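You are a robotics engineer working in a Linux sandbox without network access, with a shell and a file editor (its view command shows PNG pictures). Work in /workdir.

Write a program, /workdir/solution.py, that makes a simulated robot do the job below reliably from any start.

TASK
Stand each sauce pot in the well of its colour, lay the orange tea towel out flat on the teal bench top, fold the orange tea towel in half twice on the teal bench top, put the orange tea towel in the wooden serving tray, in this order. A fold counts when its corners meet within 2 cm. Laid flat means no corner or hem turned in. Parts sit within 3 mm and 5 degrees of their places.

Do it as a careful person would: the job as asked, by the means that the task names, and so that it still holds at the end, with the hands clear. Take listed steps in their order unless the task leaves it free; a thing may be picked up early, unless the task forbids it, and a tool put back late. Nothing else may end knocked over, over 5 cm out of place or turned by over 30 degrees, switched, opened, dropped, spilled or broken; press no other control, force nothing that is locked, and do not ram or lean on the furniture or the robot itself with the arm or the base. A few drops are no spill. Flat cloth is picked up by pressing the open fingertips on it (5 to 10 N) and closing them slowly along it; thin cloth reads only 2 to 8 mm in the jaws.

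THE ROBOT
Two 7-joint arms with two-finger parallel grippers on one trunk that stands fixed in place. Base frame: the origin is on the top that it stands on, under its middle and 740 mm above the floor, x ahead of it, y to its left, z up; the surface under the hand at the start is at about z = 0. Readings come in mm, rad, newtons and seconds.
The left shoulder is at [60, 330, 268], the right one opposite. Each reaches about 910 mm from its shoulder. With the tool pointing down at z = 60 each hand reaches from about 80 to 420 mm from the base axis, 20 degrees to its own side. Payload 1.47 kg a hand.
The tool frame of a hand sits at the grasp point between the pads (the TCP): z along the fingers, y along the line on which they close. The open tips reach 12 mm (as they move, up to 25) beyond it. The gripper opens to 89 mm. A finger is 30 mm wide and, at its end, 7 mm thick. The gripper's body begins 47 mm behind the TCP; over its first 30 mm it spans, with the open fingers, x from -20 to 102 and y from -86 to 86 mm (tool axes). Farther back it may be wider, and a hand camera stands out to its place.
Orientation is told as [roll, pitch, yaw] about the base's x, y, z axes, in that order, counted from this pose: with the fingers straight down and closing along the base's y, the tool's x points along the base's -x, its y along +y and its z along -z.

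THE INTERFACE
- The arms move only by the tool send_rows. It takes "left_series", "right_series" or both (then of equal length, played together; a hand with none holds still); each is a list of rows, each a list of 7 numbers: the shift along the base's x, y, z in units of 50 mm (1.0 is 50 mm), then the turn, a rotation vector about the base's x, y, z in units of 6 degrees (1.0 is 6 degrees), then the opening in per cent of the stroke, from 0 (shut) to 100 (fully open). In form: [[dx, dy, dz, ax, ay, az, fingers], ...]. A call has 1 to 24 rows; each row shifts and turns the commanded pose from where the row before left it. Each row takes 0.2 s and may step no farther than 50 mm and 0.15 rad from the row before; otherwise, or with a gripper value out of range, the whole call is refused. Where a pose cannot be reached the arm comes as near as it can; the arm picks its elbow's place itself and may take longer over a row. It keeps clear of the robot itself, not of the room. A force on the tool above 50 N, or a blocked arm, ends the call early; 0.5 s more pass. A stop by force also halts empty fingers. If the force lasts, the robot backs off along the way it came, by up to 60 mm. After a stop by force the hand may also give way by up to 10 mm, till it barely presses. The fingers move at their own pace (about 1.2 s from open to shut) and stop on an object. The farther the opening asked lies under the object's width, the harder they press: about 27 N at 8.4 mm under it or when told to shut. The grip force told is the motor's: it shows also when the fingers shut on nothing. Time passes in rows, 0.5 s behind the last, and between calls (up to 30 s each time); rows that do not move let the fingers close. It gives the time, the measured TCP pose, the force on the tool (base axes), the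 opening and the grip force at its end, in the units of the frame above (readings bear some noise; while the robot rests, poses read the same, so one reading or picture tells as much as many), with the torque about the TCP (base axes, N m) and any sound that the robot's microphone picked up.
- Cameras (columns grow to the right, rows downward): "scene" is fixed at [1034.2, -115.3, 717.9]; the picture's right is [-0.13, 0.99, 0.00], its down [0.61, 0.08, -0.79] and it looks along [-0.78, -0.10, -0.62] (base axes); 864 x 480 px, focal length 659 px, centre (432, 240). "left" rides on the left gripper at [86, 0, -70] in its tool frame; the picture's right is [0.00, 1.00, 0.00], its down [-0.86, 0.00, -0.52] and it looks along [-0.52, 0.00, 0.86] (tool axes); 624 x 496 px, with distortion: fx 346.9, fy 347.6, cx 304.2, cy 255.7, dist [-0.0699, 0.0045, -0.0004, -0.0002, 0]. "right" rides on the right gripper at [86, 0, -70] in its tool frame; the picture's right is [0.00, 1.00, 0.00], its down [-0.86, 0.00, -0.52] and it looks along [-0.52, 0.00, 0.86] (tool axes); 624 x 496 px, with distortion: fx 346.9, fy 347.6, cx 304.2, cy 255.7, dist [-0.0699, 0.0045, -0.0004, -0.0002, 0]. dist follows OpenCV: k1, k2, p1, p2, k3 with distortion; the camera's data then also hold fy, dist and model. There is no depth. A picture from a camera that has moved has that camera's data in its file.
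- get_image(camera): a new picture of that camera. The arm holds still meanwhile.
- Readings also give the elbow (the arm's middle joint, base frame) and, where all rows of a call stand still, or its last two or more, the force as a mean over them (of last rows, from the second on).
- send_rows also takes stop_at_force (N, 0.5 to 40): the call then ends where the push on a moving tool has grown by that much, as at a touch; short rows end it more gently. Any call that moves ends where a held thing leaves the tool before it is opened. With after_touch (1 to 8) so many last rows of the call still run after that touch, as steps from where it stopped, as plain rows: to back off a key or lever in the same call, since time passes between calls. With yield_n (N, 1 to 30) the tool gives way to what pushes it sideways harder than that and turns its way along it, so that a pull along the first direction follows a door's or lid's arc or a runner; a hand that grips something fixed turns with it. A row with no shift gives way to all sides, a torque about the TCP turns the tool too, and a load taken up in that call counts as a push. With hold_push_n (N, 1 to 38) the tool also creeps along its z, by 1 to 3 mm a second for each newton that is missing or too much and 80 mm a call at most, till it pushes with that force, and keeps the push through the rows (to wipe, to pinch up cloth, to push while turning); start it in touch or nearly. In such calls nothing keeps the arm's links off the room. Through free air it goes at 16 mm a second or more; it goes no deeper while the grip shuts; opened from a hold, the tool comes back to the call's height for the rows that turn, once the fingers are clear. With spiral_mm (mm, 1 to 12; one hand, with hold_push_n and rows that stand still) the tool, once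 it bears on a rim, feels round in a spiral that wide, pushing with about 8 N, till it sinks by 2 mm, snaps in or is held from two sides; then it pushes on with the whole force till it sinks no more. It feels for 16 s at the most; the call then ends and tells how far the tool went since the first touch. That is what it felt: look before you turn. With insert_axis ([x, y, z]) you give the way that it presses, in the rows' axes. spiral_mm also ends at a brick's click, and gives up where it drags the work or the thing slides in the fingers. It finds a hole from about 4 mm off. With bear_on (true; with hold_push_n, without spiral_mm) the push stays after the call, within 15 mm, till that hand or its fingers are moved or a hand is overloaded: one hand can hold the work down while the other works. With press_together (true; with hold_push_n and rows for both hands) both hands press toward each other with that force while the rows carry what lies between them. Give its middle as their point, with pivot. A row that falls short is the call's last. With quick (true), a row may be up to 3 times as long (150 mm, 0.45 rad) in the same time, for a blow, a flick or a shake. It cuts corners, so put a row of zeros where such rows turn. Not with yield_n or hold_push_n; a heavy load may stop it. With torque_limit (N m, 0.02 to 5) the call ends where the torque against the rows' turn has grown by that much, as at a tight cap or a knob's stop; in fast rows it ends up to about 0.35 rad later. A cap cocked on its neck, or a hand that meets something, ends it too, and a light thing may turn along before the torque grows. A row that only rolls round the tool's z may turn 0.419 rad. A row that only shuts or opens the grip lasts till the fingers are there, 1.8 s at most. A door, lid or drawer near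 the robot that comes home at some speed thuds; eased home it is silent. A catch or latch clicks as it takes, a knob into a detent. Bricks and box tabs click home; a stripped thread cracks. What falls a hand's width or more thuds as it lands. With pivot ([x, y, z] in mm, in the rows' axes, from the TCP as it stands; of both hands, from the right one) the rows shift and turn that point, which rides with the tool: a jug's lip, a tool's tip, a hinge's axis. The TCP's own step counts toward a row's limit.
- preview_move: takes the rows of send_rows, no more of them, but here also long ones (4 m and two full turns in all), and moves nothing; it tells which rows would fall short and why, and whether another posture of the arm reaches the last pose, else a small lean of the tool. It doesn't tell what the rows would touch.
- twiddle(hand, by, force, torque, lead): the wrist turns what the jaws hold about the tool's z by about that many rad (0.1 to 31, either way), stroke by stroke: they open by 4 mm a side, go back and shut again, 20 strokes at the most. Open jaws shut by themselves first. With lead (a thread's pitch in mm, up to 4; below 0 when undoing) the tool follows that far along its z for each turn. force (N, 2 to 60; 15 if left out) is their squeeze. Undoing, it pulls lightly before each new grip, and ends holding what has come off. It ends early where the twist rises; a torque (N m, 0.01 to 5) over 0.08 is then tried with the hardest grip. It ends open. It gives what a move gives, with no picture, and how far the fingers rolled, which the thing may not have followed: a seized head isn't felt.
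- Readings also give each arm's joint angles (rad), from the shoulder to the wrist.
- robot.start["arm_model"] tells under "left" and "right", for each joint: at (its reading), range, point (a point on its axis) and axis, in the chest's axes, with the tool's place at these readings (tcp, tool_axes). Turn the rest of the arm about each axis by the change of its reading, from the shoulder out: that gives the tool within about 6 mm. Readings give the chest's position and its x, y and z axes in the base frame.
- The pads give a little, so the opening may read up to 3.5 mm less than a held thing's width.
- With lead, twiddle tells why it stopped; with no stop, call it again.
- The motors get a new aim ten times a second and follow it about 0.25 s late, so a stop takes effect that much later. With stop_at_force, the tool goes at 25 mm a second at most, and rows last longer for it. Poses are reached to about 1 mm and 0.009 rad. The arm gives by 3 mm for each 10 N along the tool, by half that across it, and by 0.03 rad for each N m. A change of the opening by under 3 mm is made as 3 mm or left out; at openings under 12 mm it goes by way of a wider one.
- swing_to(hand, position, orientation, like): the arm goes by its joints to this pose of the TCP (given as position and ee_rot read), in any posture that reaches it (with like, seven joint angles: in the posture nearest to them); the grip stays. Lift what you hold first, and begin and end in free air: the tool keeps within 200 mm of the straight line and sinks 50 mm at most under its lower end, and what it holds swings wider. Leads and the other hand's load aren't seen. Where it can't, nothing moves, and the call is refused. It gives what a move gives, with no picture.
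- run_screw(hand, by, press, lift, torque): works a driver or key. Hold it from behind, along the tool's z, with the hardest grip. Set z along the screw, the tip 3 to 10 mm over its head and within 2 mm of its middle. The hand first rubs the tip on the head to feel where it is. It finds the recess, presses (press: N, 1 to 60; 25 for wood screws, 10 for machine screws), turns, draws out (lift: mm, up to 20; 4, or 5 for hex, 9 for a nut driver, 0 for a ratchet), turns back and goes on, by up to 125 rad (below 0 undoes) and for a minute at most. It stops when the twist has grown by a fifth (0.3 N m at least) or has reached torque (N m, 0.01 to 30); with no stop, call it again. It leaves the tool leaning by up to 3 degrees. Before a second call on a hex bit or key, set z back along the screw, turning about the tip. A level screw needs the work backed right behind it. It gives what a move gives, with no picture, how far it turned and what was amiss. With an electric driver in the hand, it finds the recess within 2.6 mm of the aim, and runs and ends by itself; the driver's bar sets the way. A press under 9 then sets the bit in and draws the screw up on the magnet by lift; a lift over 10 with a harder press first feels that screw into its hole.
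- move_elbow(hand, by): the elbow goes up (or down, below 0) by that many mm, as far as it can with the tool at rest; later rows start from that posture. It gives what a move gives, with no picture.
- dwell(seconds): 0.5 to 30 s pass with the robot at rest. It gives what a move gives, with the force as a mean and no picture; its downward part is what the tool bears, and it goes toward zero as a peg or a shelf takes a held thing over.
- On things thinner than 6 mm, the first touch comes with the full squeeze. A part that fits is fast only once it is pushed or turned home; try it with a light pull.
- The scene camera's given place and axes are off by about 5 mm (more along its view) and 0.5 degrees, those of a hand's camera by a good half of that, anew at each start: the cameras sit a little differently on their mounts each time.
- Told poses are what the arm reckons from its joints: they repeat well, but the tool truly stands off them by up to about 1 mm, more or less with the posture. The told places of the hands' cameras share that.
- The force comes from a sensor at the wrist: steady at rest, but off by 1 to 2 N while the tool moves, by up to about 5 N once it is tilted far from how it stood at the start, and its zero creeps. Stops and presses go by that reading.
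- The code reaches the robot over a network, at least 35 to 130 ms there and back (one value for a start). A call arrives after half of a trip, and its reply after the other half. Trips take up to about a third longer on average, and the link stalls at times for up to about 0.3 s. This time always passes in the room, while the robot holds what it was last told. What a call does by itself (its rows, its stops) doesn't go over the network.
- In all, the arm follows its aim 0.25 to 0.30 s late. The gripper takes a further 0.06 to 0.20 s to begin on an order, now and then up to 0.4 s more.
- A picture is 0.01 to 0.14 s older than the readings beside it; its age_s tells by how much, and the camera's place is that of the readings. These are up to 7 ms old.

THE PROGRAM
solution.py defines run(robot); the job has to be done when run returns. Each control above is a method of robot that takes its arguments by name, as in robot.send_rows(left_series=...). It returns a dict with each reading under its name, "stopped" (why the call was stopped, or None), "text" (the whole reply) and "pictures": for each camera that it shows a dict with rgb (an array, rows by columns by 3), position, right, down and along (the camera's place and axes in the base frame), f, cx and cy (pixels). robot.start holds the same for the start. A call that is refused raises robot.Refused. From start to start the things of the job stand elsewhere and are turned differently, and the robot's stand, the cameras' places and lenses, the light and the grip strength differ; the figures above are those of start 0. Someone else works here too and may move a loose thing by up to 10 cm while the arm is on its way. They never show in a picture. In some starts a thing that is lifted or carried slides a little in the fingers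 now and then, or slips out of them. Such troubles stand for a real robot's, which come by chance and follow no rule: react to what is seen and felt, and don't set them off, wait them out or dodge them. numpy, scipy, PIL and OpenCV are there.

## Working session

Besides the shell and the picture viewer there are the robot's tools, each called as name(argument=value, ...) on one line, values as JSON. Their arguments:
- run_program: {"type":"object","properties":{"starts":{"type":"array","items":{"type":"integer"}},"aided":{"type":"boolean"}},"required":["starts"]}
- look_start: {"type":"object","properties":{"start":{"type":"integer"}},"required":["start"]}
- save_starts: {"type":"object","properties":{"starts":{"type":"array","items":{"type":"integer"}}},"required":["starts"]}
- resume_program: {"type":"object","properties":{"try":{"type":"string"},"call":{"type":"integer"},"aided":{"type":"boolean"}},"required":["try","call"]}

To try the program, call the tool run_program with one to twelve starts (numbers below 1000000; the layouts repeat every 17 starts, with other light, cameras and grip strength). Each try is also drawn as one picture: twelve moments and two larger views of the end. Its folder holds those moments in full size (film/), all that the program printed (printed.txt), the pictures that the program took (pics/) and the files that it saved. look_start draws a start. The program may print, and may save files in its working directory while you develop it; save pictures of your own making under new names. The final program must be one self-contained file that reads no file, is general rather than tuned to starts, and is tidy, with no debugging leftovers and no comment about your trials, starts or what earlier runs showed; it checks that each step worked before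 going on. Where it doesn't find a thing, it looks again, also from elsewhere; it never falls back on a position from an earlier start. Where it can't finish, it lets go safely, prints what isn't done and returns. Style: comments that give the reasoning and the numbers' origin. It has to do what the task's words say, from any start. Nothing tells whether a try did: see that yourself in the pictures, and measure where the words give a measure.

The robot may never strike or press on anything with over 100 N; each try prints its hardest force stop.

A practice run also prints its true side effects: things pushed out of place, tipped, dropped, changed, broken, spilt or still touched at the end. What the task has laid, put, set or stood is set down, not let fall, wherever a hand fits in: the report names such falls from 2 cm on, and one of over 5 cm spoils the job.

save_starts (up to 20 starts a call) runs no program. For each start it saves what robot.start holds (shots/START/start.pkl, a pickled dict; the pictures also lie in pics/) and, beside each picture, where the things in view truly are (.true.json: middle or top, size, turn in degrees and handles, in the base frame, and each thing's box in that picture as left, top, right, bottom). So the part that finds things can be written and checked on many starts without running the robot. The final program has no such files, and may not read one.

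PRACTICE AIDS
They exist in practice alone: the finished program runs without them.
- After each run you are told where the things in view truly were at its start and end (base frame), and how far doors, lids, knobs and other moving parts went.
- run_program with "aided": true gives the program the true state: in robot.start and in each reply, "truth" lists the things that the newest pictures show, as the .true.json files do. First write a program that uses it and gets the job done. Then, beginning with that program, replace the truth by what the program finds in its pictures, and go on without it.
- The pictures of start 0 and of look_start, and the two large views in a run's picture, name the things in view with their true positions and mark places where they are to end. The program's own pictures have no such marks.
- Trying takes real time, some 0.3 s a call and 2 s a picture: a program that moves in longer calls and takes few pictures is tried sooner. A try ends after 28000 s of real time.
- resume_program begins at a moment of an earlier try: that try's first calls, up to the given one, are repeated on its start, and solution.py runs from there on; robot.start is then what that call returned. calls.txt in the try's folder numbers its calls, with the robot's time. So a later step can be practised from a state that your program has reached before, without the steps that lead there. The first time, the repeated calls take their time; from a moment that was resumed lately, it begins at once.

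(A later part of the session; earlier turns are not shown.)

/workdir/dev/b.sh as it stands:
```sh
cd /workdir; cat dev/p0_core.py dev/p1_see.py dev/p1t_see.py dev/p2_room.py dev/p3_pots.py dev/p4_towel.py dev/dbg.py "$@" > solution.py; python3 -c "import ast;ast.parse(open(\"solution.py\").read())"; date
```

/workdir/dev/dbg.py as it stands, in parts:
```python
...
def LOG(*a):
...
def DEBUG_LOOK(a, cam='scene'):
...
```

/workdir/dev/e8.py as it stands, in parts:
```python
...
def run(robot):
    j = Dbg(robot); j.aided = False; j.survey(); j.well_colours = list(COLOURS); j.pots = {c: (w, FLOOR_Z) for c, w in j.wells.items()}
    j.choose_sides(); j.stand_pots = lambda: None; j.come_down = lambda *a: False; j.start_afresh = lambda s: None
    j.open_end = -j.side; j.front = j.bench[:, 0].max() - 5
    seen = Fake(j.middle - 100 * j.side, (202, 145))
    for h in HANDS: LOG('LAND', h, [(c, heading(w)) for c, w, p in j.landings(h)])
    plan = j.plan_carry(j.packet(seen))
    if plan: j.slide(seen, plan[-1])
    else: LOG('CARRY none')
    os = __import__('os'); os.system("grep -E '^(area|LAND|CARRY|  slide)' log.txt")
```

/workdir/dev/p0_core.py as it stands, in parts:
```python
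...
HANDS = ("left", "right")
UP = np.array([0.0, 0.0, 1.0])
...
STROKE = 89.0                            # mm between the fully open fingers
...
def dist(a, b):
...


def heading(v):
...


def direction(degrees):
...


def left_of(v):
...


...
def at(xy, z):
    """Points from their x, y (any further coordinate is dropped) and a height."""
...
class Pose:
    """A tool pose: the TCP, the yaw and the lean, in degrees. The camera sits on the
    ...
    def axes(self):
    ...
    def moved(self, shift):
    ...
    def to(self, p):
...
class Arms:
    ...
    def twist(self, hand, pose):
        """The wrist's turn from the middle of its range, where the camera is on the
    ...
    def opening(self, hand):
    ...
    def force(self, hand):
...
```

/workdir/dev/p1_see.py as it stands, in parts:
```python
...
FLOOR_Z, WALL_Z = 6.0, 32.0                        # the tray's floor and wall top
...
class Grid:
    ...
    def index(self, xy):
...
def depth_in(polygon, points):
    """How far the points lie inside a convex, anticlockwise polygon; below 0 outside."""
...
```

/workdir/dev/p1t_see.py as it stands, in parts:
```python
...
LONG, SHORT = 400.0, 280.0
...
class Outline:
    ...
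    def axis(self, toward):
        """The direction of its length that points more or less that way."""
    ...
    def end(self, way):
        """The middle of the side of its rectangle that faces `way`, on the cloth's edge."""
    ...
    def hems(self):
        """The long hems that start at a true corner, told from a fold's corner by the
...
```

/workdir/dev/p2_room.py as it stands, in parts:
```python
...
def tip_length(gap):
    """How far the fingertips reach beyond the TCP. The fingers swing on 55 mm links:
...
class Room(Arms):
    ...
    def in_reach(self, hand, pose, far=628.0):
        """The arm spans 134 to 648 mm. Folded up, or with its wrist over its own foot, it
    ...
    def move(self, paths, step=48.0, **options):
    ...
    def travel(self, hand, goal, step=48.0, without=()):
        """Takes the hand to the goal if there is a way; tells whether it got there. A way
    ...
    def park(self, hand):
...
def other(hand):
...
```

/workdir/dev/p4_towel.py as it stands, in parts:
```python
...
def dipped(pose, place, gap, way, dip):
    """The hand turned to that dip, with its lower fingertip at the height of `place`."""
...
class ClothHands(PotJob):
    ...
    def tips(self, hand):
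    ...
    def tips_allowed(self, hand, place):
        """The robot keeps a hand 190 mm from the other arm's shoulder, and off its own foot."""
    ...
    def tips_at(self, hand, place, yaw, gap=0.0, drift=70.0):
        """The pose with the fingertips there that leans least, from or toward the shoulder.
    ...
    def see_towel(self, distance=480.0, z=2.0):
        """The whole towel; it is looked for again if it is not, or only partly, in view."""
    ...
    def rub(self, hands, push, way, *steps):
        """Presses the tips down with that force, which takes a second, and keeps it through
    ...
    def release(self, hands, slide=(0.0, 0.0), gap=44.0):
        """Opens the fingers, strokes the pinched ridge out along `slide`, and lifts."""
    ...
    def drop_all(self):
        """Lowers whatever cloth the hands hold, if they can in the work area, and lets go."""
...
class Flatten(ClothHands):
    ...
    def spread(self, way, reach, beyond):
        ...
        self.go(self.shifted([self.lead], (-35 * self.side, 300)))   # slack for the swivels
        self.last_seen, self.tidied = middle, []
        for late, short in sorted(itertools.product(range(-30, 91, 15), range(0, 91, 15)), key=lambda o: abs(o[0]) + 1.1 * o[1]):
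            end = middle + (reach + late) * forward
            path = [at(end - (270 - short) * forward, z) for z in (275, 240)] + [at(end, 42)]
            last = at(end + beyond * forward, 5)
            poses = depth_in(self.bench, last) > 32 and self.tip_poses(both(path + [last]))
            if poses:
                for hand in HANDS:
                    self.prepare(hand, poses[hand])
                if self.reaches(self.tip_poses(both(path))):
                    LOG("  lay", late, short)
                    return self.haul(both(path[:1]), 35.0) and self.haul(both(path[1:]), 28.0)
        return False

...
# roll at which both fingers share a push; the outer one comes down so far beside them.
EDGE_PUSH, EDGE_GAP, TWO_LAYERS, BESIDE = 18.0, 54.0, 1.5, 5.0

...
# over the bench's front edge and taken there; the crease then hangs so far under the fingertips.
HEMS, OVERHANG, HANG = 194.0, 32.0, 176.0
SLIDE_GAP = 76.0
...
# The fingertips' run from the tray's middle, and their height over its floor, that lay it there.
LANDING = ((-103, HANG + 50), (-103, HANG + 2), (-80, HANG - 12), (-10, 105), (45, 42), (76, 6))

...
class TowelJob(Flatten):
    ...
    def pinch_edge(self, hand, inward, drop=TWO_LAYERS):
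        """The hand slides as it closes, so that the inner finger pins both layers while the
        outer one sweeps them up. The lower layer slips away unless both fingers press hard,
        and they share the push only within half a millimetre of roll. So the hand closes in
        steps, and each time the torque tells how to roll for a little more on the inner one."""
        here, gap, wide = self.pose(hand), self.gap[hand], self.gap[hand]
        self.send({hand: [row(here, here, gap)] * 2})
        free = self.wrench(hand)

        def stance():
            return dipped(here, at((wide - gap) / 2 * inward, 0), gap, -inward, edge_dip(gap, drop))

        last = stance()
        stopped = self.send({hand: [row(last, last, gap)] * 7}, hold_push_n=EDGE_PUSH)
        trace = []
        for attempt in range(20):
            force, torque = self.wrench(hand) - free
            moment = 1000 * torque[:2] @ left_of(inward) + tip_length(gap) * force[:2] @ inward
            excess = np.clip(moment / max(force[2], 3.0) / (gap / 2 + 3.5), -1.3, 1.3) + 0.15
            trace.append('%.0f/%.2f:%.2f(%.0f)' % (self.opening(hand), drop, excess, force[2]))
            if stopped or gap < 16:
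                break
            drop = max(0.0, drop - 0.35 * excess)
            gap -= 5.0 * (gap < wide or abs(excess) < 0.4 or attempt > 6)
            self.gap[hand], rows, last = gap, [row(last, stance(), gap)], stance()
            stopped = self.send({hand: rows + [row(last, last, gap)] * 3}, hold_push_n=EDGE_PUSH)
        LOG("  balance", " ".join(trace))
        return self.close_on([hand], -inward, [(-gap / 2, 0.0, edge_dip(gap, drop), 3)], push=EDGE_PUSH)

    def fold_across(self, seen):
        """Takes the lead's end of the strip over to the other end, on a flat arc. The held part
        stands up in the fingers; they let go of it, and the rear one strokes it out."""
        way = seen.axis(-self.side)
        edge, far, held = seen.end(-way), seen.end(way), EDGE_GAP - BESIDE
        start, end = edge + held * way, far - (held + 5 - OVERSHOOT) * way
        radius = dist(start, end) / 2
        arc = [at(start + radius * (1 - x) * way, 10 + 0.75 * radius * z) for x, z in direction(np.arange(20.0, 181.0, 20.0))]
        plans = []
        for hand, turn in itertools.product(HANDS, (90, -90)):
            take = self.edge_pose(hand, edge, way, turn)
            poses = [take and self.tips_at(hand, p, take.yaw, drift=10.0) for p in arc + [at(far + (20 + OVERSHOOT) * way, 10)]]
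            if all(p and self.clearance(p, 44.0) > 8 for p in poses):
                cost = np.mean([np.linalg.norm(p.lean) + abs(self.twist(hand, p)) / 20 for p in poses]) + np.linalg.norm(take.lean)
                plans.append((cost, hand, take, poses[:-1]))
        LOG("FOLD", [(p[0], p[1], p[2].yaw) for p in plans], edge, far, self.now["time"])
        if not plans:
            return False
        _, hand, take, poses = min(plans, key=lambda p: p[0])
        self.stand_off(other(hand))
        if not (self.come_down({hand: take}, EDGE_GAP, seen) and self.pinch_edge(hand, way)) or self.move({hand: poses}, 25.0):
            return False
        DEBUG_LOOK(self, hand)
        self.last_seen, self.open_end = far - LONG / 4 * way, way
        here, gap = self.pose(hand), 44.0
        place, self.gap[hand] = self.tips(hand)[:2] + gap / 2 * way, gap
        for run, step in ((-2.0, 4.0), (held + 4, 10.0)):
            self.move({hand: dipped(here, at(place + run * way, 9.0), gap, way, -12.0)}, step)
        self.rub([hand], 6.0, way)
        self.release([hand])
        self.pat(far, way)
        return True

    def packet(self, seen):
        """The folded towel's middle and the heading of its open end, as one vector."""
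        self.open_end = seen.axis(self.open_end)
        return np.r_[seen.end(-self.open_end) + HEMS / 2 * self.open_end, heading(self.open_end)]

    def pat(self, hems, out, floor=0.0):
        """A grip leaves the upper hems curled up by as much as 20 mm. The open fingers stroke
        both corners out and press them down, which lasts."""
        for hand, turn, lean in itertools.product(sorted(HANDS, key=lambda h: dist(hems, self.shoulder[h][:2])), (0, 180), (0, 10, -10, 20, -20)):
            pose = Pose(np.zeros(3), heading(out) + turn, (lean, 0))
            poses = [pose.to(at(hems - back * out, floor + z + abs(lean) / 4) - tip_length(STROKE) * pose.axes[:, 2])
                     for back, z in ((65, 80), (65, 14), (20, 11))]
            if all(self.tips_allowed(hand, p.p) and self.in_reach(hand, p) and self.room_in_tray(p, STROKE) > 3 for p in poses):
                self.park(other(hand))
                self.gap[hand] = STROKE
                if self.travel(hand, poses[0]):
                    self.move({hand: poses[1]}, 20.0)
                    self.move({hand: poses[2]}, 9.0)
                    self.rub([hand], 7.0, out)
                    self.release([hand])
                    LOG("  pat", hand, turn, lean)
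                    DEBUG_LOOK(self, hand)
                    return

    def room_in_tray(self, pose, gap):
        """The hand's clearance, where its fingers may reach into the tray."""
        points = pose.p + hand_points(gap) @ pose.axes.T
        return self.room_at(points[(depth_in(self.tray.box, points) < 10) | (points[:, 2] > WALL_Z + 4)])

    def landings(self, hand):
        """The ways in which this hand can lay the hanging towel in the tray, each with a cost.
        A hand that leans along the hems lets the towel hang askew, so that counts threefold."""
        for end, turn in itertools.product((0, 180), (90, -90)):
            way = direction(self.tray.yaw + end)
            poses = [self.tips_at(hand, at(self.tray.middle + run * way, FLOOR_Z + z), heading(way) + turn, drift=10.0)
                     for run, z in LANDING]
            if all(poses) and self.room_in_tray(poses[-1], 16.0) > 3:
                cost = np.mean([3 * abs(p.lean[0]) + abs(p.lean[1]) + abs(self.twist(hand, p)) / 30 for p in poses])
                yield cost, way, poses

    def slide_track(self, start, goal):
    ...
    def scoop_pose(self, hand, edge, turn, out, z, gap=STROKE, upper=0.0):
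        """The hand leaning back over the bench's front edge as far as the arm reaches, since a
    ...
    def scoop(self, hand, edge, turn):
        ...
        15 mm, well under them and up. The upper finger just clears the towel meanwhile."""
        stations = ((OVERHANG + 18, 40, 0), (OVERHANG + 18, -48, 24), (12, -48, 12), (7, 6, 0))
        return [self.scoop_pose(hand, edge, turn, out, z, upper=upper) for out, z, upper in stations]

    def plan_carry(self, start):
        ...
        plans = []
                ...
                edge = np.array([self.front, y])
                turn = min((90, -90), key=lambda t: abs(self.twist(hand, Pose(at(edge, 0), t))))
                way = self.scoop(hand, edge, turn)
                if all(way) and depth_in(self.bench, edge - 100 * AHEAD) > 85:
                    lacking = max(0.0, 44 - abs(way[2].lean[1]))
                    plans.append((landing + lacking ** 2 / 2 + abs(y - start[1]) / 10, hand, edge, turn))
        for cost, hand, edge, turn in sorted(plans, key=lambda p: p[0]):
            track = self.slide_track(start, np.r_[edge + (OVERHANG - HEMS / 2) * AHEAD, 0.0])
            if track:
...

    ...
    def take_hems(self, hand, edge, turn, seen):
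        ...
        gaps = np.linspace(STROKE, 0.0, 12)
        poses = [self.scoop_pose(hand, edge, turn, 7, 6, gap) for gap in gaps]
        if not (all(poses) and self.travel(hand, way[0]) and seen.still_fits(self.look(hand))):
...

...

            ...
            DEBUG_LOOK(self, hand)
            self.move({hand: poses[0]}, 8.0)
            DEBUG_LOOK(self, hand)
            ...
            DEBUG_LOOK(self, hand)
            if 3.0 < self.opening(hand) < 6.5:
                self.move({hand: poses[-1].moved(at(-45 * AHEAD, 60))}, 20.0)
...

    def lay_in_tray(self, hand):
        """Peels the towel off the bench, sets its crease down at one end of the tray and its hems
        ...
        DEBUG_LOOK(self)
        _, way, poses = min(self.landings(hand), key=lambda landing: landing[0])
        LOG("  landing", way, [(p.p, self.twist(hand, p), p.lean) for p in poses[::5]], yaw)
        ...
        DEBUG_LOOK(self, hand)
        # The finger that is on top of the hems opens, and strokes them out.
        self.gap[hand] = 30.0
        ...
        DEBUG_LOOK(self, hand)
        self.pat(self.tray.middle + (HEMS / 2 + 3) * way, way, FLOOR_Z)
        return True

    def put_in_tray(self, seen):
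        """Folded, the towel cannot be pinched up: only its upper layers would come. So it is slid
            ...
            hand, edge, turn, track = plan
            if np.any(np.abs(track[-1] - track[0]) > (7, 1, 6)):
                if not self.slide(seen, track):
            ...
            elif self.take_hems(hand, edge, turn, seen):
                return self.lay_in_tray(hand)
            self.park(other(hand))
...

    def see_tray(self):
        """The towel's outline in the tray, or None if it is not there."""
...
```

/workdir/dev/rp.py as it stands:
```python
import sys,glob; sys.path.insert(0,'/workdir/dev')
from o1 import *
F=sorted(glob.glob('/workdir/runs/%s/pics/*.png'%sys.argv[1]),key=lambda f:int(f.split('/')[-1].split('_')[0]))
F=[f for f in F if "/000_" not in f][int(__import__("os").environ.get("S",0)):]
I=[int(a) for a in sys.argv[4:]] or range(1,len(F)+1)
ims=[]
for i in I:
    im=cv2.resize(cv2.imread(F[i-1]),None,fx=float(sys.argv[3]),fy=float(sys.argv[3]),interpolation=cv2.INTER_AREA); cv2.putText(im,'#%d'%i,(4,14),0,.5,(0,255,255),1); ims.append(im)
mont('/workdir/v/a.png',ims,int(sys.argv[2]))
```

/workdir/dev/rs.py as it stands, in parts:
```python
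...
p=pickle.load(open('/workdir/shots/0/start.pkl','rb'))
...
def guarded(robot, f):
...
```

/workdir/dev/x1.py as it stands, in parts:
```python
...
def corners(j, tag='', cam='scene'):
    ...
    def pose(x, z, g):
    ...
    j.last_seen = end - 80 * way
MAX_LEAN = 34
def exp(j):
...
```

View /workdir/v/a.png

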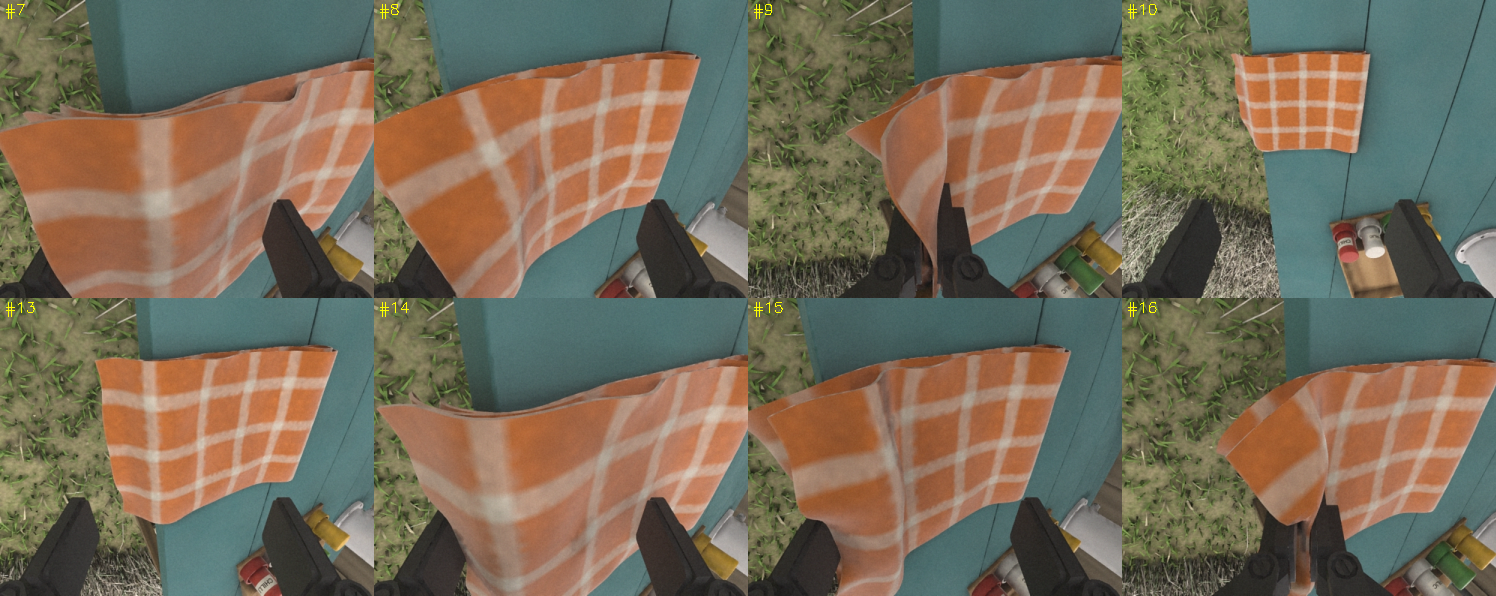

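```bash
cd /workdir; python3 - <<'EOF'
s=open('dev/p4_towel.py').read()
s=s.replace("HEMS, OVERHANG, HANG = 194.0, 32.0, 176.0","OVERHANG, HANG = 30.0, 182.0")
s=s.replace('''        self.open_end = seen.axis(self.open_end)
        return np.r_[seen.end(-self.open_end) + HEMS / 2 * self.open_end, heading(self.open_end)]''','''        out = self.open_end = seen.axis(self.open_end)
        if depth_in(self.bench, seen.end(out)) > 15:   # else its hems may be out of sight
            self.length = dist(seen.end(out), seen.end(-out))
        return np.r_[seen.end(-out) + self.length / 2 * out, heading(out)]''')
s=s.replace("(OVERHANG - HEMS / 2)","(OVERHANG - self.length / 2)")
s=s.replace("(HEMS / 2 + 3) * way, way, FLOOR_Z)","LONG / 4 * way, way, FLOOR_Z, (24.0, STROKE))")
s=s.replace("self.last_seen, self.open_end = far - LONG / 4 * way, way","self.last_seen, self.open_end, self.length = far - LONG / 4 * way, way, LONG / 2")
s=s.replace("def pat(self, hems, out, floor=0.0):","def pat(self, hems, out, floor=0.0, gaps=(STROKE,)):")
a=s.index("            poses = [pose.to(at(hems - back * out"); b=s.index("    def room_in_tray")
s=s[:a]+'''            strokes = [[pose.to(at(hems - back * out, floor + z + abs(lean) / 4) - tip_length(gap) * pose.axes[:, 2])
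                        for back, z in ((65, 70), (65, 14), (20, 11))] for gap in gaps]
            if all(self.tips_allowed(hand, p.p) and self.in_reach(hand, p) and self.room_in_tray(p, STROKE) > 3 for p in strokes[-1]):
                self.park(other(hand))
                for gap, poses in zip(gaps, strokes):
                    self.gap[hand] = gap
                    if self.travel(hand, poses[0]):
                        self.move({hand: poses[1]}, 20.0)
                        self.move({hand: poses[2]}, 9.0)
                        self.rub([hand], 7.0, out)
                        self.release([hand])
                    LOG("  pat", hand, turn, lean)
                    DEBUG_LOOK(self, hand)
                return

'''+s[b:]
s=s.replace("((OVERHANG + 18, 40, 0), (OVERHANG + 18, -48, 24), (12, -48, 12), (7, 6, 0))","((OVERHANG + 16, 40, 0), (OVERHANG + 16, -42, 24), (9, -42, 12), (9, -8, 0), (5, 5, 0))")
s=s.replace("self.scoop_pose(hand, edge, turn, 7, 6, gap)","self.scoop_pose(hand, edge, turn, 5, 5, gap)")
s=s.replace("self.move({hand: poses[0]}, 8.0)","self.move({hand: way[3:]}, 8.0)")
s=s.replace("if 3.0 < self.opening(hand) < 6.5:","if self.opening(hand) > 3.0:")
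s=s.replace("> (7, 1, 6)):","> (3.5, 1, 5)):")
s=s.replace("(45, 42), (76, 6))","(48, 42), (80, 6))")
open('dev/p4_towel.py','w').write(s)
EOF
sed -i 's/^MAX_LEAN = 34/MAX_LEAN = 34/' dev/x1.py; python3 dev/rs.py dev/x1.py 059_start35:554.7
```

```text
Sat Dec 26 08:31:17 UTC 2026
059_start35 ['348', '554.7', 's', 'get_image']
```

resume_program(try="059_start35", call=348, aided=true)

```text
start 35: the program ran to its end; ended at 661 s after 72 calls; force stops 0; side effects: none; picture: runs/068_start35/film.png
truly, at the start (base frame, mm): wooden serving tray middle [299.0, 352.0, 16.0], turned -164.0 degrees; chilli sauce pot middle [142.0, -191.0, 30.0], turned -109.0 degrees; garlic sauce pot middle [49.0, 97.0, 30.0], turned -7.0 degrees; mint sauce pot middle [134.0, 53.0, 30.0], turned 180.0 degrees; mango sauce pot middle [367.0, 42.0, 30.0], turned 150.0 degrees; orange tea towel middle [406.0, -228.0, 25.0], its own corners [[474.0, -292.0, 16.0], [384.0, -271.0, 1.0], [428.0, -193.0, 27.0], [475.0, -288.0, 44.0]], 19% lying open; teal bench top top [200.0, 100.0, 0.0], turned 90.0 degrees; serving tray top [290.0, 381.0, 6.0], turned -164.0 degrees
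truly, at the end (base frame, mm): wooden serving tray middle [299.0, 351.0, 16.0], turned -164.0 degrees; chilli sauce pot middle [403.0, 251.0, 36.0], turned 38.0 degrees; garlic sauce pot middle [358.0, 238.0, 36.0], turned -22.0 degrees; mint sauce pot middle [311.0, 224.0, 36.0], turned -129.0 degrees; mango sauce pot middle [264.0, 211.0, 36.0], turned -161.0 degrees; orange tea towel middle [297.0, 378.0, 10.0], its own corners [[379.0, 320.0, 24.0], [391.0, 304.0, 7.0], [393.0, 302.0, 8.0], [382.0, 324.0, 26.0]], 27% lying open; teal bench top top [200.0, 100.0, 0.0], turned 90.0 degrees; serving tray top [290.0, 381.0, 6.0], turned -164.0 degrees
```

```bash
cd /workdir; cut -c1-230 runs/068_start35/log.txt | tail -n +5
```

```text
  pic #3 right t 578 (0.251 ([351,-142] 90.9 [205,147]) [200,137] [204,143] [5.3,3.8,0.7,1.1] 1) {25 [[413,-49,1],[417,-53,14],[414,-40,2],[418,-56,2]] 0.26}
CARRY [351,-142,91] 87.5 left [551,-2] 90 (26 28 34 34 34) 30 578
  slide left 181 [0.0,0.0] 30 30
  pic #5 left t 604 (0.22 ([467,-1] 180 [179,145]) [179,137] [179,143] [5.3,0.5,5.6,2.2] 0.766) {26 [[569,-66,-6],[568,-70,13],[579,-67,-3],[564,-71,0]] 0.25}
  front 550
CARRY [479,-1,0] 73.5 left [550,-1] 90 (26 28 34 34 34) 2 604
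  scene #7 36 {26 [[569,-66,-6],[568,-70,13],[579,-67,-3],[564,-71,0]] 0.25} (88.3 88.8)
  scene #8 38 {29 [[572,-63,3],[565,-68,22],[578,-66,18],[565,-68,1]] 0.24} (88.3 88.8)
  hems 6.8
  scene #9 40 {34 [[579,-64,8],[569,-68,28],[576,-66,32],[573,-69,6]] 0.24} (6.8 88.8)
  left #10 0 4.3 {87 [[549,-49,63],[521,-67,78],[535,-63,83],[541,-51,60]] 0.19}
  scene #11 44 {255 [[471,-53,237],[413,-61,247],[426,-65,253],[459,-62,231]] 0.06} (4.3 88.8)
  landing [0.29,-0.96] (([264,490,262] -21 [11.2,4.3]) ([313,311,36] 21.2 [0.0,0.0])) 90.1
  scene #12 48 {274 [[311,525,241],[332,497,245],[331,509,250],[312,526,230]] 0.07} (4.3 88.8)
  scene #13 50 {42 [[374,329,33],[384,310,27],[383,317,40],[380,331,32]] 0.23} (4.3 88.8)
  scene #14 53 {27 [[378,320,24],[390,304,7],[393,302,8],[382,324,26]] 0.27} (30.5 88.8)
   swivel left 3.58 0.0552 0.869
  pat left 0 0
  scene #15 61 {27 [[378,320,24],[391,304,7],[393,302,8],[382,324,26]] 0.27} (24.3 88.8)
  pat left 0 0
  scene #16 68 {27 [[379,320,24],[391,304,7],[393,302,8],[382,324,26]] 0.27} (88.3 88.8)
result True
  pic #17 left t 660 (0.223 ([293,373] 110 [201,149]) [173,126] [200,136] [0.5,45.9,26.7,4.6] 3.34) {27 [[379,320,24],[391,304,7],[393,302,8],[382,324,26]] 0.27}
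C end #18 [[379,320,24],[391,304,7],[393,302,8],[382,324,26]] 27 spread 30.5 (88.3 88.8) 660
```

```bash
cd /workdir; S=1 python3 dev/rp.py 068_start35 4 0.7 7 8 9 10 13 14 16 17
```

```text
(no output)
```

View /workdir/v/a.png

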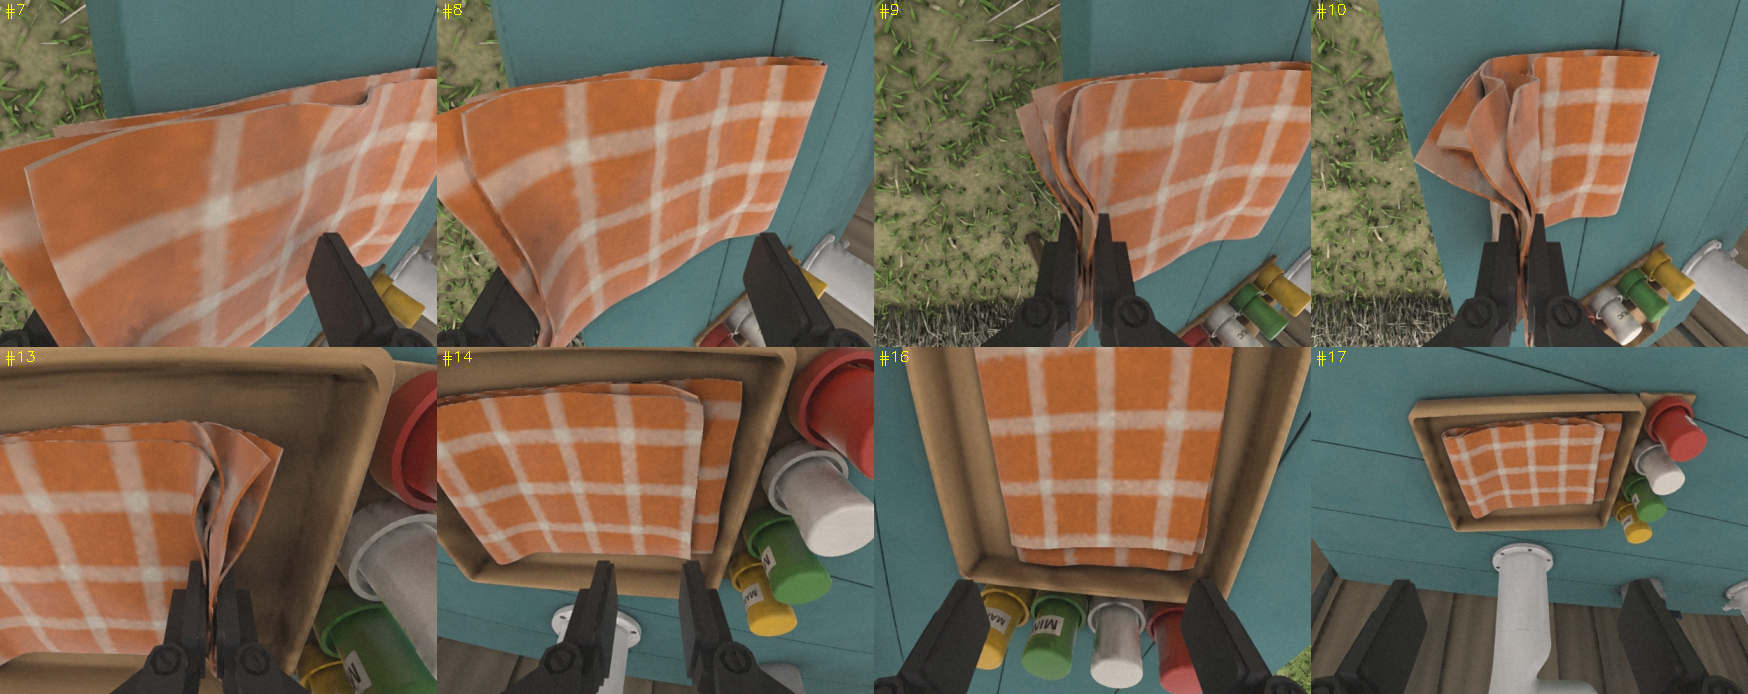

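```bash
cd /workdir; python3 - <<'EOF'
s=open('dev/p4_towel.py').read()
s=s.replace("(-10, 105), (48, 42), (80, 6))","(-10, 108), (46, 50), (76, 20))")
s=s.replace('''            if all(poses) and self.room_in_tray(poses[-1], 16.0) > 3:
                cost = np.mean([3 * abs(p.lean[0]) + abs(p.lean[1]) + abs(self.twist(hand, p)) / 30 for p in poses])
                yield cost, way, poses
''','''            if not all(poses):
                continue
            cost = np.mean([3 * abs(p.lean[0]) + abs(p.lean[1]) + abs(self.twist(hand, p)) / 30 for p in poses])
            for dip in range(40, -21, -10):   # leaning back over the towel bends its hems least
                last = dipped(poses[-1], at(self.tray.middle + LANDING[-1][0] * way, FLOOR_Z + LANDING[-1][1] - 4), 0.0, way, dip)
                if self.in_reach(hand, last) and self.room_in_tray(last, 8.0) > 5:
                    yield cost - dip / 4, way, poses[:-1] + [last]
                    break
''')
a=s.index("        # The finger that is on top of the hems opens"); b=s.index("    def put_in_tray")
s=s[:a]+'''        # The upper finger opens, and the lower one is drawn out from under the hems.
        across, along = poses[-1].axes[:, 1:].T
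        opened, self.gap[hand] = poses[-1].moved(-np.sign(across[:2] @ way) * 12 * across), 24.0
        self.move({hand: opened}, 3.0)
        self.move({hand: opened.moved(-35 * along)}, 8.0)
        self.release([hand])
        DEBUG_LOOK(self, hand)
        return True

'''+s[b:]
open('dev/p4_towel.py','w').write(s)
EOF
cat >> dev/xm2.py <<'EOF'
def press(j, hand, spot, out, floor, run=0., push=8., gap=12., tag=''):
    pose = Pose(np.zeros(3), heading(out)); pose = pose.to(at(spot, floor + 12) - tip_length(gap) * pose.axes[:, 2])
    j.gap[hand] = gap; j.travel(hand, pose.moved(60 * UP)); j.move({hand: pose}, 20.)
    j.rub([hand], push, out, (run, gap, 0., 6)); LOG('pressed', j.tips(hand), j.force(hand)); j.release([hand]); corners(j, tag, hand)
EOF
cat dev/xm2.py > dev/x1.py; cat >> dev/x1.py <<'EOF'
def exp(j):
    j.stand_pots = lambda: None
    j.last_seen = np.array([350., -143.]); j.open_end = Y
    seen = j.see_towel(330., 8.)
    L = j.landings
    j.landings = lambda h: [l for l in L(h) if l[1][1] < 0]
    LOG('result', j.put_in_tray(seen))
    j.drop_all(); j.see_tray(); corners(j, 'end')
    way = direction(j.tray.yaw); m = j.tray.middle
    press(j, 'left', m + 82 * way + 58 * left_of(way), way, FLOOR_Z, tag='corner')
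    press(j, 'left', m + 82 * way, way, FLOOR_Z, push=15., tag='mid')
    press(j, 'left', m + 82 * way - 58 * left_of(way), way, FLOOR_Z, tag='corner2')
def run(robot): guarded(robot, exp)
EOF
python3 dev/rs.py dev/x1.py 059_start35:554.7
```

```text
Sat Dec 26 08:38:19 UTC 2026
059_start35 ['348', '554.7', 's', 'get_image']
```

resume_program(try="059_start35", call=348, aided=true)

```text
start 35: the program ran to its end; ended at 650 s after 68 calls; force stops 0; side effects: none; picture: runs/069_start35/film.png
truly, at the start (base frame, mm): wooden serving tray middle [299.0, 352.0, 16.0], turned -164.0 degrees; chilli sauce pot middle [142.0, -191.0, 30.0], turned -109.0 degrees; garlic sauce pot middle [49.0, 97.0, 30.0], turned -7.0 degrees; mint sauce pot middle [134.0, 53.0, 30.0], turned 180.0 degrees; mango sauce pot middle [367.0, 42.0, 30.0], turned 150.0 degrees; orange tea towel middle [406.0, -228.0, 25.0], its own corners [[474.0, -292.0, 16.0], [384.0, -271.0, 1.0], [428.0, -193.0, 27.0], [475.0, -288.0, 44.0]], 19% lying open; teal bench top top [200.0, 100.0, 0.0], turned 90.0 degrees; serving tray top [290.0, 381.0, 6.0], turned -164.0 degrees
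truly, at the end (base frame, mm): wooden serving tray middle [299.0, 351.0, 16.0], turned -164.0 degrees; chilli sauce pot middle [403.0, 251.0, 36.0], turned 38.0 degrees; garlic sauce pot middle [358.0, 238.0, 36.0], turned -22.0 degrees; mint sauce pot middle [311.0, 224.0, 36.0], turned -129.0 degrees; mango sauce pot middle [264.0, 211.0, 36.0], turned -161.0 degrees; orange tea towel middle [295.0, 381.0, 10.0], its own corners [[382.0, 325.0, 22.0], [392.0, 317.0, 7.0], [395.0, 310.0, 8.0], [385.0, 331.0, 24.0]], 27% lying open; teal bench top top [200.0, 100.0, 0.0], turned 90.0 degrees; serving tray top [290.0, 381.0, 6.0], turned -164.0 degrees
```

```bash
cd /workdir; cut -c1-230 runs/069_start35/log.txt | tail -n +3
```

```text
CARRY [352,-143,91] 42.5 left [551,77] 90 (34 34 42 42 42) 30 559
  slide left 181 [0.0,0.0] 30 30
  pic #3 left t 584 (0.223 ([466,80] 0 [182,145]) [180,136] [182,144] [6.9,1.1,0.9,0.8] 0.763) {26 [[568,15,-6],[562,12,15],[579,14,-1],[563,10,0]] 0.27}
  front 549
CARRY [477,80,0] 20.5 left [549,80] 90 (34 34 42 42 44) 2 584
  scene #5 24 {26 [[568,15,-6],[562,12,15],[579,14,-1],[563,10,0]] 0.27} (88.3 88.8)
  scene #6 26 {26 [[571,16,2],[561,12,18],[578,14,14],[564,12,1]] 0.26} (88.3 88.8)
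  hems 5.9
  scene #7 28 {32 [[579,17,4],[566,12,23],[579,15,29],[572,12,3]] 0.25} (5.9 88.8)
  left #8 0 4.3 {85 [[553,39,46],[518,14,75],[546,25,73],[542,32,55]] 0.2}
  scene #9 32 {257 [[470,25,239],[416,17,243],[437,12,255],[459,19,232]] 0.06} (4.3 88.8)
  landing [0.29,-0.96] (([264,490,262] -21 [11.2,4.3]) ([315,307,47] 22.1 [0.0,-20.0])) 90.1
  scene #10 36 {271 [[312,526,242],[332,495,240],[330,513,251],[313,527,231]] 0.07} (4.3 88.8)
   swivel left 2.08 0.618 0.461
  scene #11 39 {50 [[376,333,42],[385,320,28],[385,319,43],[380,339,39]] 0.24} (4.3 88.8)
  scene #12 43 {28 [[379,324,23],[390,316,7],[392,310,8],[382,330,25]] 0.27} (24.3 88.8)
result True
  pic #13 left t 623 (0.224 ([291,376] 113 [200,151]) [191,127] [199,136] [0.9,54.9,30.3,6.3] 7.68) {28 [[379,324,23],[390,316,7],[392,310,8],[382,330,25]] 0.27}
C end #14 [[379,324,23],[390,316,7],[392,310,8],[382,330,25]] 28 spread 28.1 (88.8 88.8) 623
pressed [372,327,10] [-1.1,-1.5,8.1]
C corner #15 [[380,324,22],[391,316,7],[393,310,8],[383,330,24]] 28 spread 27.5 (11.9 88.8) 631
pressed [317,309,10] [-0.9,0.0,11.1]
C mid #16 [[382,325,22],[392,317,7],[394,311,8],[385,331,24]] 28 spread 27.1 (11.9 88.8) 638
   swivel left 29.2 17.2 0.796
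   swivel left 18 8.27 0.639
   swivel left 9.01 7.34 0.771
pressed [261,293,9] [-0.9,1.6,8.5]
C corner2 #17 [[382,325,22],[392,317,7],[395,310,8],[385,331,24]] 28 spread 28.2 (11.9 88.8) 650
```

```bash
cd /workdir; S=1 python3 dev/rp.py 069_start35 3 1.0 7 8 11 12 15 17
```

```text
(no output)
```

View /workdir/v/a.png

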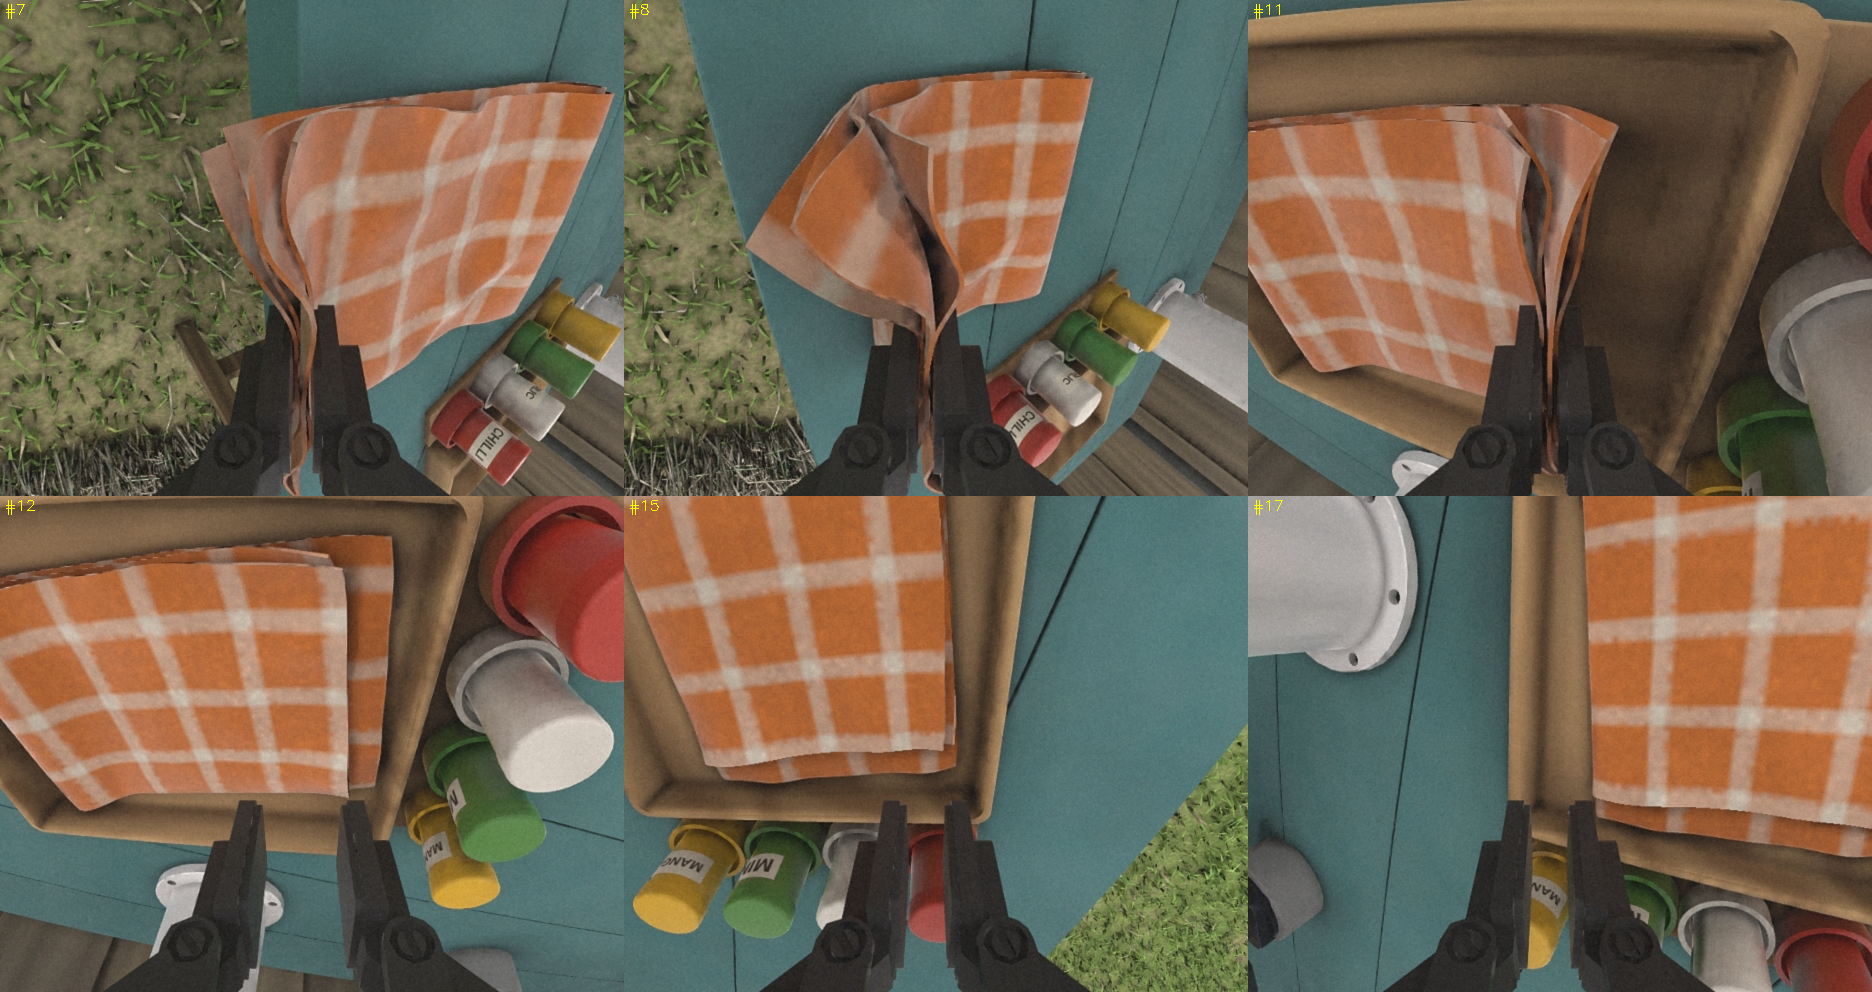

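```bash
cd /workdir; python3 - <<'EOF'
s=open('dev/p4_towel.py').read()
s=s.replace("def landings(self, hand):","def landings(self, hand, turn):")
s=s.replace('''        for end, turn in itertools.product((0, 180), (90, -90)):
            way = direction(self.tray.yaw + end)
            poses = [self.tips_at(hand, at(self.tray.middle + run * way, FLOOR_Z + z), heading(way) + turn, drift=10.0)''','''        for end, flip in itertools.product((0, 180), (0, 180)):
            way = direction(self.tray.yaw + end)
            poses = [self.tips_at(hand, at(self.tray.middle + run * way, FLOOR_Z + z), heading(way) + turn + flip, drift=10.0)''')
s=s.replace("yield cost - dip / 4, way,","yield cost + flip - dip / 4, way,")
s=s.replace('''        for hand in HANDS:
            landing = min((cost for cost, _, _ in self.landings(hand)), default=None)''','''        for hand, turn in itertools.product(HANDS, (90, -90)):
            landing = min((cost for cost, _, _ in self.landings(hand, turn)), default=None)''')
s=s.replace('''                turn = min((90, -90), key=lambda t: abs(self.twist(hand, Pose(at(edge, 0), t))))
                way = self.scoop''','''                way = self.scoop''')
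s=s.replace("plans.append((landing + lacking ** 2 / 2 + abs(y - start[1]) / 10, hand, edge, turn))","plans.append((landing + lacking ** 2 / 2 + abs(y - start[1]) / 10 + abs(self.twist(hand, way[2])) / 30, hand, edge, turn))")
s=s.replace("def lay_in_tray(self, hand):","def lay_in_tray(self, hand, turn):").replace("min(self.landings(hand), key","min(self.landings(hand, turn), key").replace("self.lay_in_tray(hand)","self.lay_in_tray(hand, turn)")
s=s.replace("        self.pat(far, way)\n","        DEBUG_LOOK(self, hand)\n        self.pat(far, way)\n")
open('dev/p4_towel.py','w').write(s)
EOF
sed -i 's/for h in HANDS: LOG(.LAND.*//; s/j.open_end = -j.side;/j.open_end = -j.side; j.length = 200./' dev/e8.py; sed -i 's/j.length = 200. j.front/j.length = 200.; j.front/' dev/e8.py
sh dev/b.sh dev/e8.py; export OMP_NUM_THREADS=1; for k in 0 1 2 3 4 5 6 7 8 9 10 11 12 13 14 15 16; do echo "== $k" $(M=a python3 dev/mock.py $k 2>&1 | tail -7 | grep -v "^area\|swings\|^LAND" | cut -c1-150); done
cat dev/xm2.py > dev/x1.py; cat >> dev/x1.py <<'EOF'
def exp(j):
    j.stand_pots = lambda: None
    j.last_seen = j.middle
    LOG('fold', j.fold_across(j.see_towel(460., 5.)))
    seen = j.see_towel(330., 8.)
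    LOG('result', j.put_in_tray(seen))
    j.drop_all(); j.see_tray(); corners(j, 'end')
def run(robot): guarded(robot, exp)
EOF
sed -i 's/^EDGE_PUSH, EDGE_GAP, TWO_LAYERS, BESIDE = 18.0, 54.0/EDGE_PUSH, EDGE_GAP, TWO_LAYERS, BESIDE = 18.0, 84.0/; s/for attempt in range(20):/for attempt in range(26):/' dev/p4_towel.py
python3 dev/rs.py dev/x1.py 033_start35:510
```

```text
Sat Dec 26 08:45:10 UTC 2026
== 0 CARRY [381,-299,90] 0.74 right [539,-299] -90 (-46 -46 -48 -48 -48) 30 10.4 slide right 180 [0.0,0.0] 30 30
== 1 CARRY [366,-144,90] 31.2 left [539,56] 90 (34 34 42 42 44) 30 10.4 slide left 180 [0.0,0.0] 30 30
== 2 CARRY [351,-229,90] 3.82 right [539,-229] 90 (44 44 48 48 48) 30 10.4 slide left 180 [0.0,0.0] 30 30
== 3 CARRY [351,-254,90] 47.5 left [539,46] 90 (34 34 42 42 42) 38 10.4 slide left 180 [0.0,0.0] 38 38
== 4 CARRY [381,-299,90] 0.597 right [539,-299] -90 (-46 -46 -48 -48 -48) 30 10.4 slide right 180 [0.0,0.0] 30 30
== 5 CARRY [344,-36,90] 12.3 left [491,-16] -90 (-38 -38 -46 -46 -46) 30 10.4 slide left 180 [0.0,0.0] 30 30
== 6 CARRY [351,-229,90] 1.34 right [539,-229] -90 (-44 -44 -48 -48 -48) 30 10.4 slide left 180 [0.0,0.0] 30 30
== 7 CARRY [351,-254,90] -6.62 right [539,-254] -90 (-46 -46 -48 -48 -48) 30 10.4 slide right 180 [0.0,0.0] 30 30
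== 8 CARRY [351,-254,90] -0.115 right [539,-254] -90 (-46 -46 -48 -48 -48) 30 10.4 slide right 180 [0.0,0.0] 30 30
== 9 CARRY [366,-144,90] 21.4 left [539,56] 90 (34 34 42 42 44) 30 10.4 slide left 180 [0.0,0.0] 30 30
== 10 CARRY [351,-254,90] 77.9 left [539,-14] 90 (28 28 36 36 36) 32 10.4 slide left 180 [0.0,0.0] 32 32
== 11 CARRY [366,103,90] 5.86 left [539,103] 90 (38 38 46 46 48) 30 10.4 slide left 180 [0.0,0.0] 30 30
== 12 CARRY [314,-159,90] -1.38 right [491,-159] -90 (-48 -48 -48 -48 -48) 30 10.4 slide left 180 [0.0,0.0] 30 30
== 13 CARRY [314,-226,90] 33.1 left [491,-46] 90 (34 34 42 42 42) 39 10.4 slide left 180 [0.0,0.0] 39 39
== 14 CARRY [351,-254,90] -6.21 right [539,-254] -90 (-46 -46 -48 -48 -48) 30 10.4 slide right 180 [0.0,0.0] 30 30
== 15 CARRY [351,-229,90] 9.24 right [539,-229] 90 (44 44 48 48 48) 30 10.4 slide left 180 [0.0,0.0] 30 30
== 16 CARRY [351,-229,90] 3.55 right [539,-229] -90 (-44 -44 -48 -48 -48) 30 10.4 slide left 180 [0.0,0.0] 30 30
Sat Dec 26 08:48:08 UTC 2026
033_start35 ['320', '510.1', 's', 'get_image']
```

resume_program(try="033_start35", call=320, aided=true)

```text
start 35: the program ran to its end; ended at 644 s after 83 calls; force stops 1, the hardest at 50 N; side effects: none; picture: runs/070_start35/film.png
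truly, at the start (base frame, mm): wooden serving tray middle [299.0, 352.0, 16.0], turned -164.0 degrees; chilli sauce pot middle [142.0, -191.0, 30.0], turned -109.0 degrees; garlic sauce pot middle [49.0, 97.0, 30.0], turned -7.0 degrees; mint sauce pot middle [134.0, 53.0, 30.0], turned 180.0 degrees; mango sauce pot middle [367.0, 42.0, 30.0], turned 150.0 degrees; orange tea towel middle [406.0, -228.0, 25.0], its own corners [[474.0, -292.0, 16.0], [384.0, -271.0, 1.0], [428.0, -193.0, 27.0], [475.0, -288.0, 44.0]], 19% lying open; teal bench top top [200.0, 100.0, 0.0], turned 90.0 degrees; serving tray top [290.0, 381.0, 6.0], turned -164.0 degrees
truly, at the end (base frame, mm): wooden serving tray middle [299.0, 351.0, 16.0], turned -164.0 degrees; chilli sauce pot middle [403.0, 251.0, 36.0], turned 38.0 degrees; garlic sauce pot middle [358.0, 238.0, 36.0], turned -22.0 degrees; mint sauce pot middle [311.0, 224.0, 36.0], turned -129.0 degrees; mango sauce pot middle [264.0, 211.0, 36.0], turned -161.0 degrees; orange tea towel middle [287.0, 396.0, 13.0], its own corners [[325.0, 504.0, 7.0], [337.0, 483.0, 14.0], [329.0, 503.0, 11.0], [337.0, 490.0, 8.0]], 26% lying open; teal bench top top [200.0, 100.0, 0.0], turned 90.0 degrees; serving tray top [290.0, 381.0, 6.0], turned -164.0 degrees
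```

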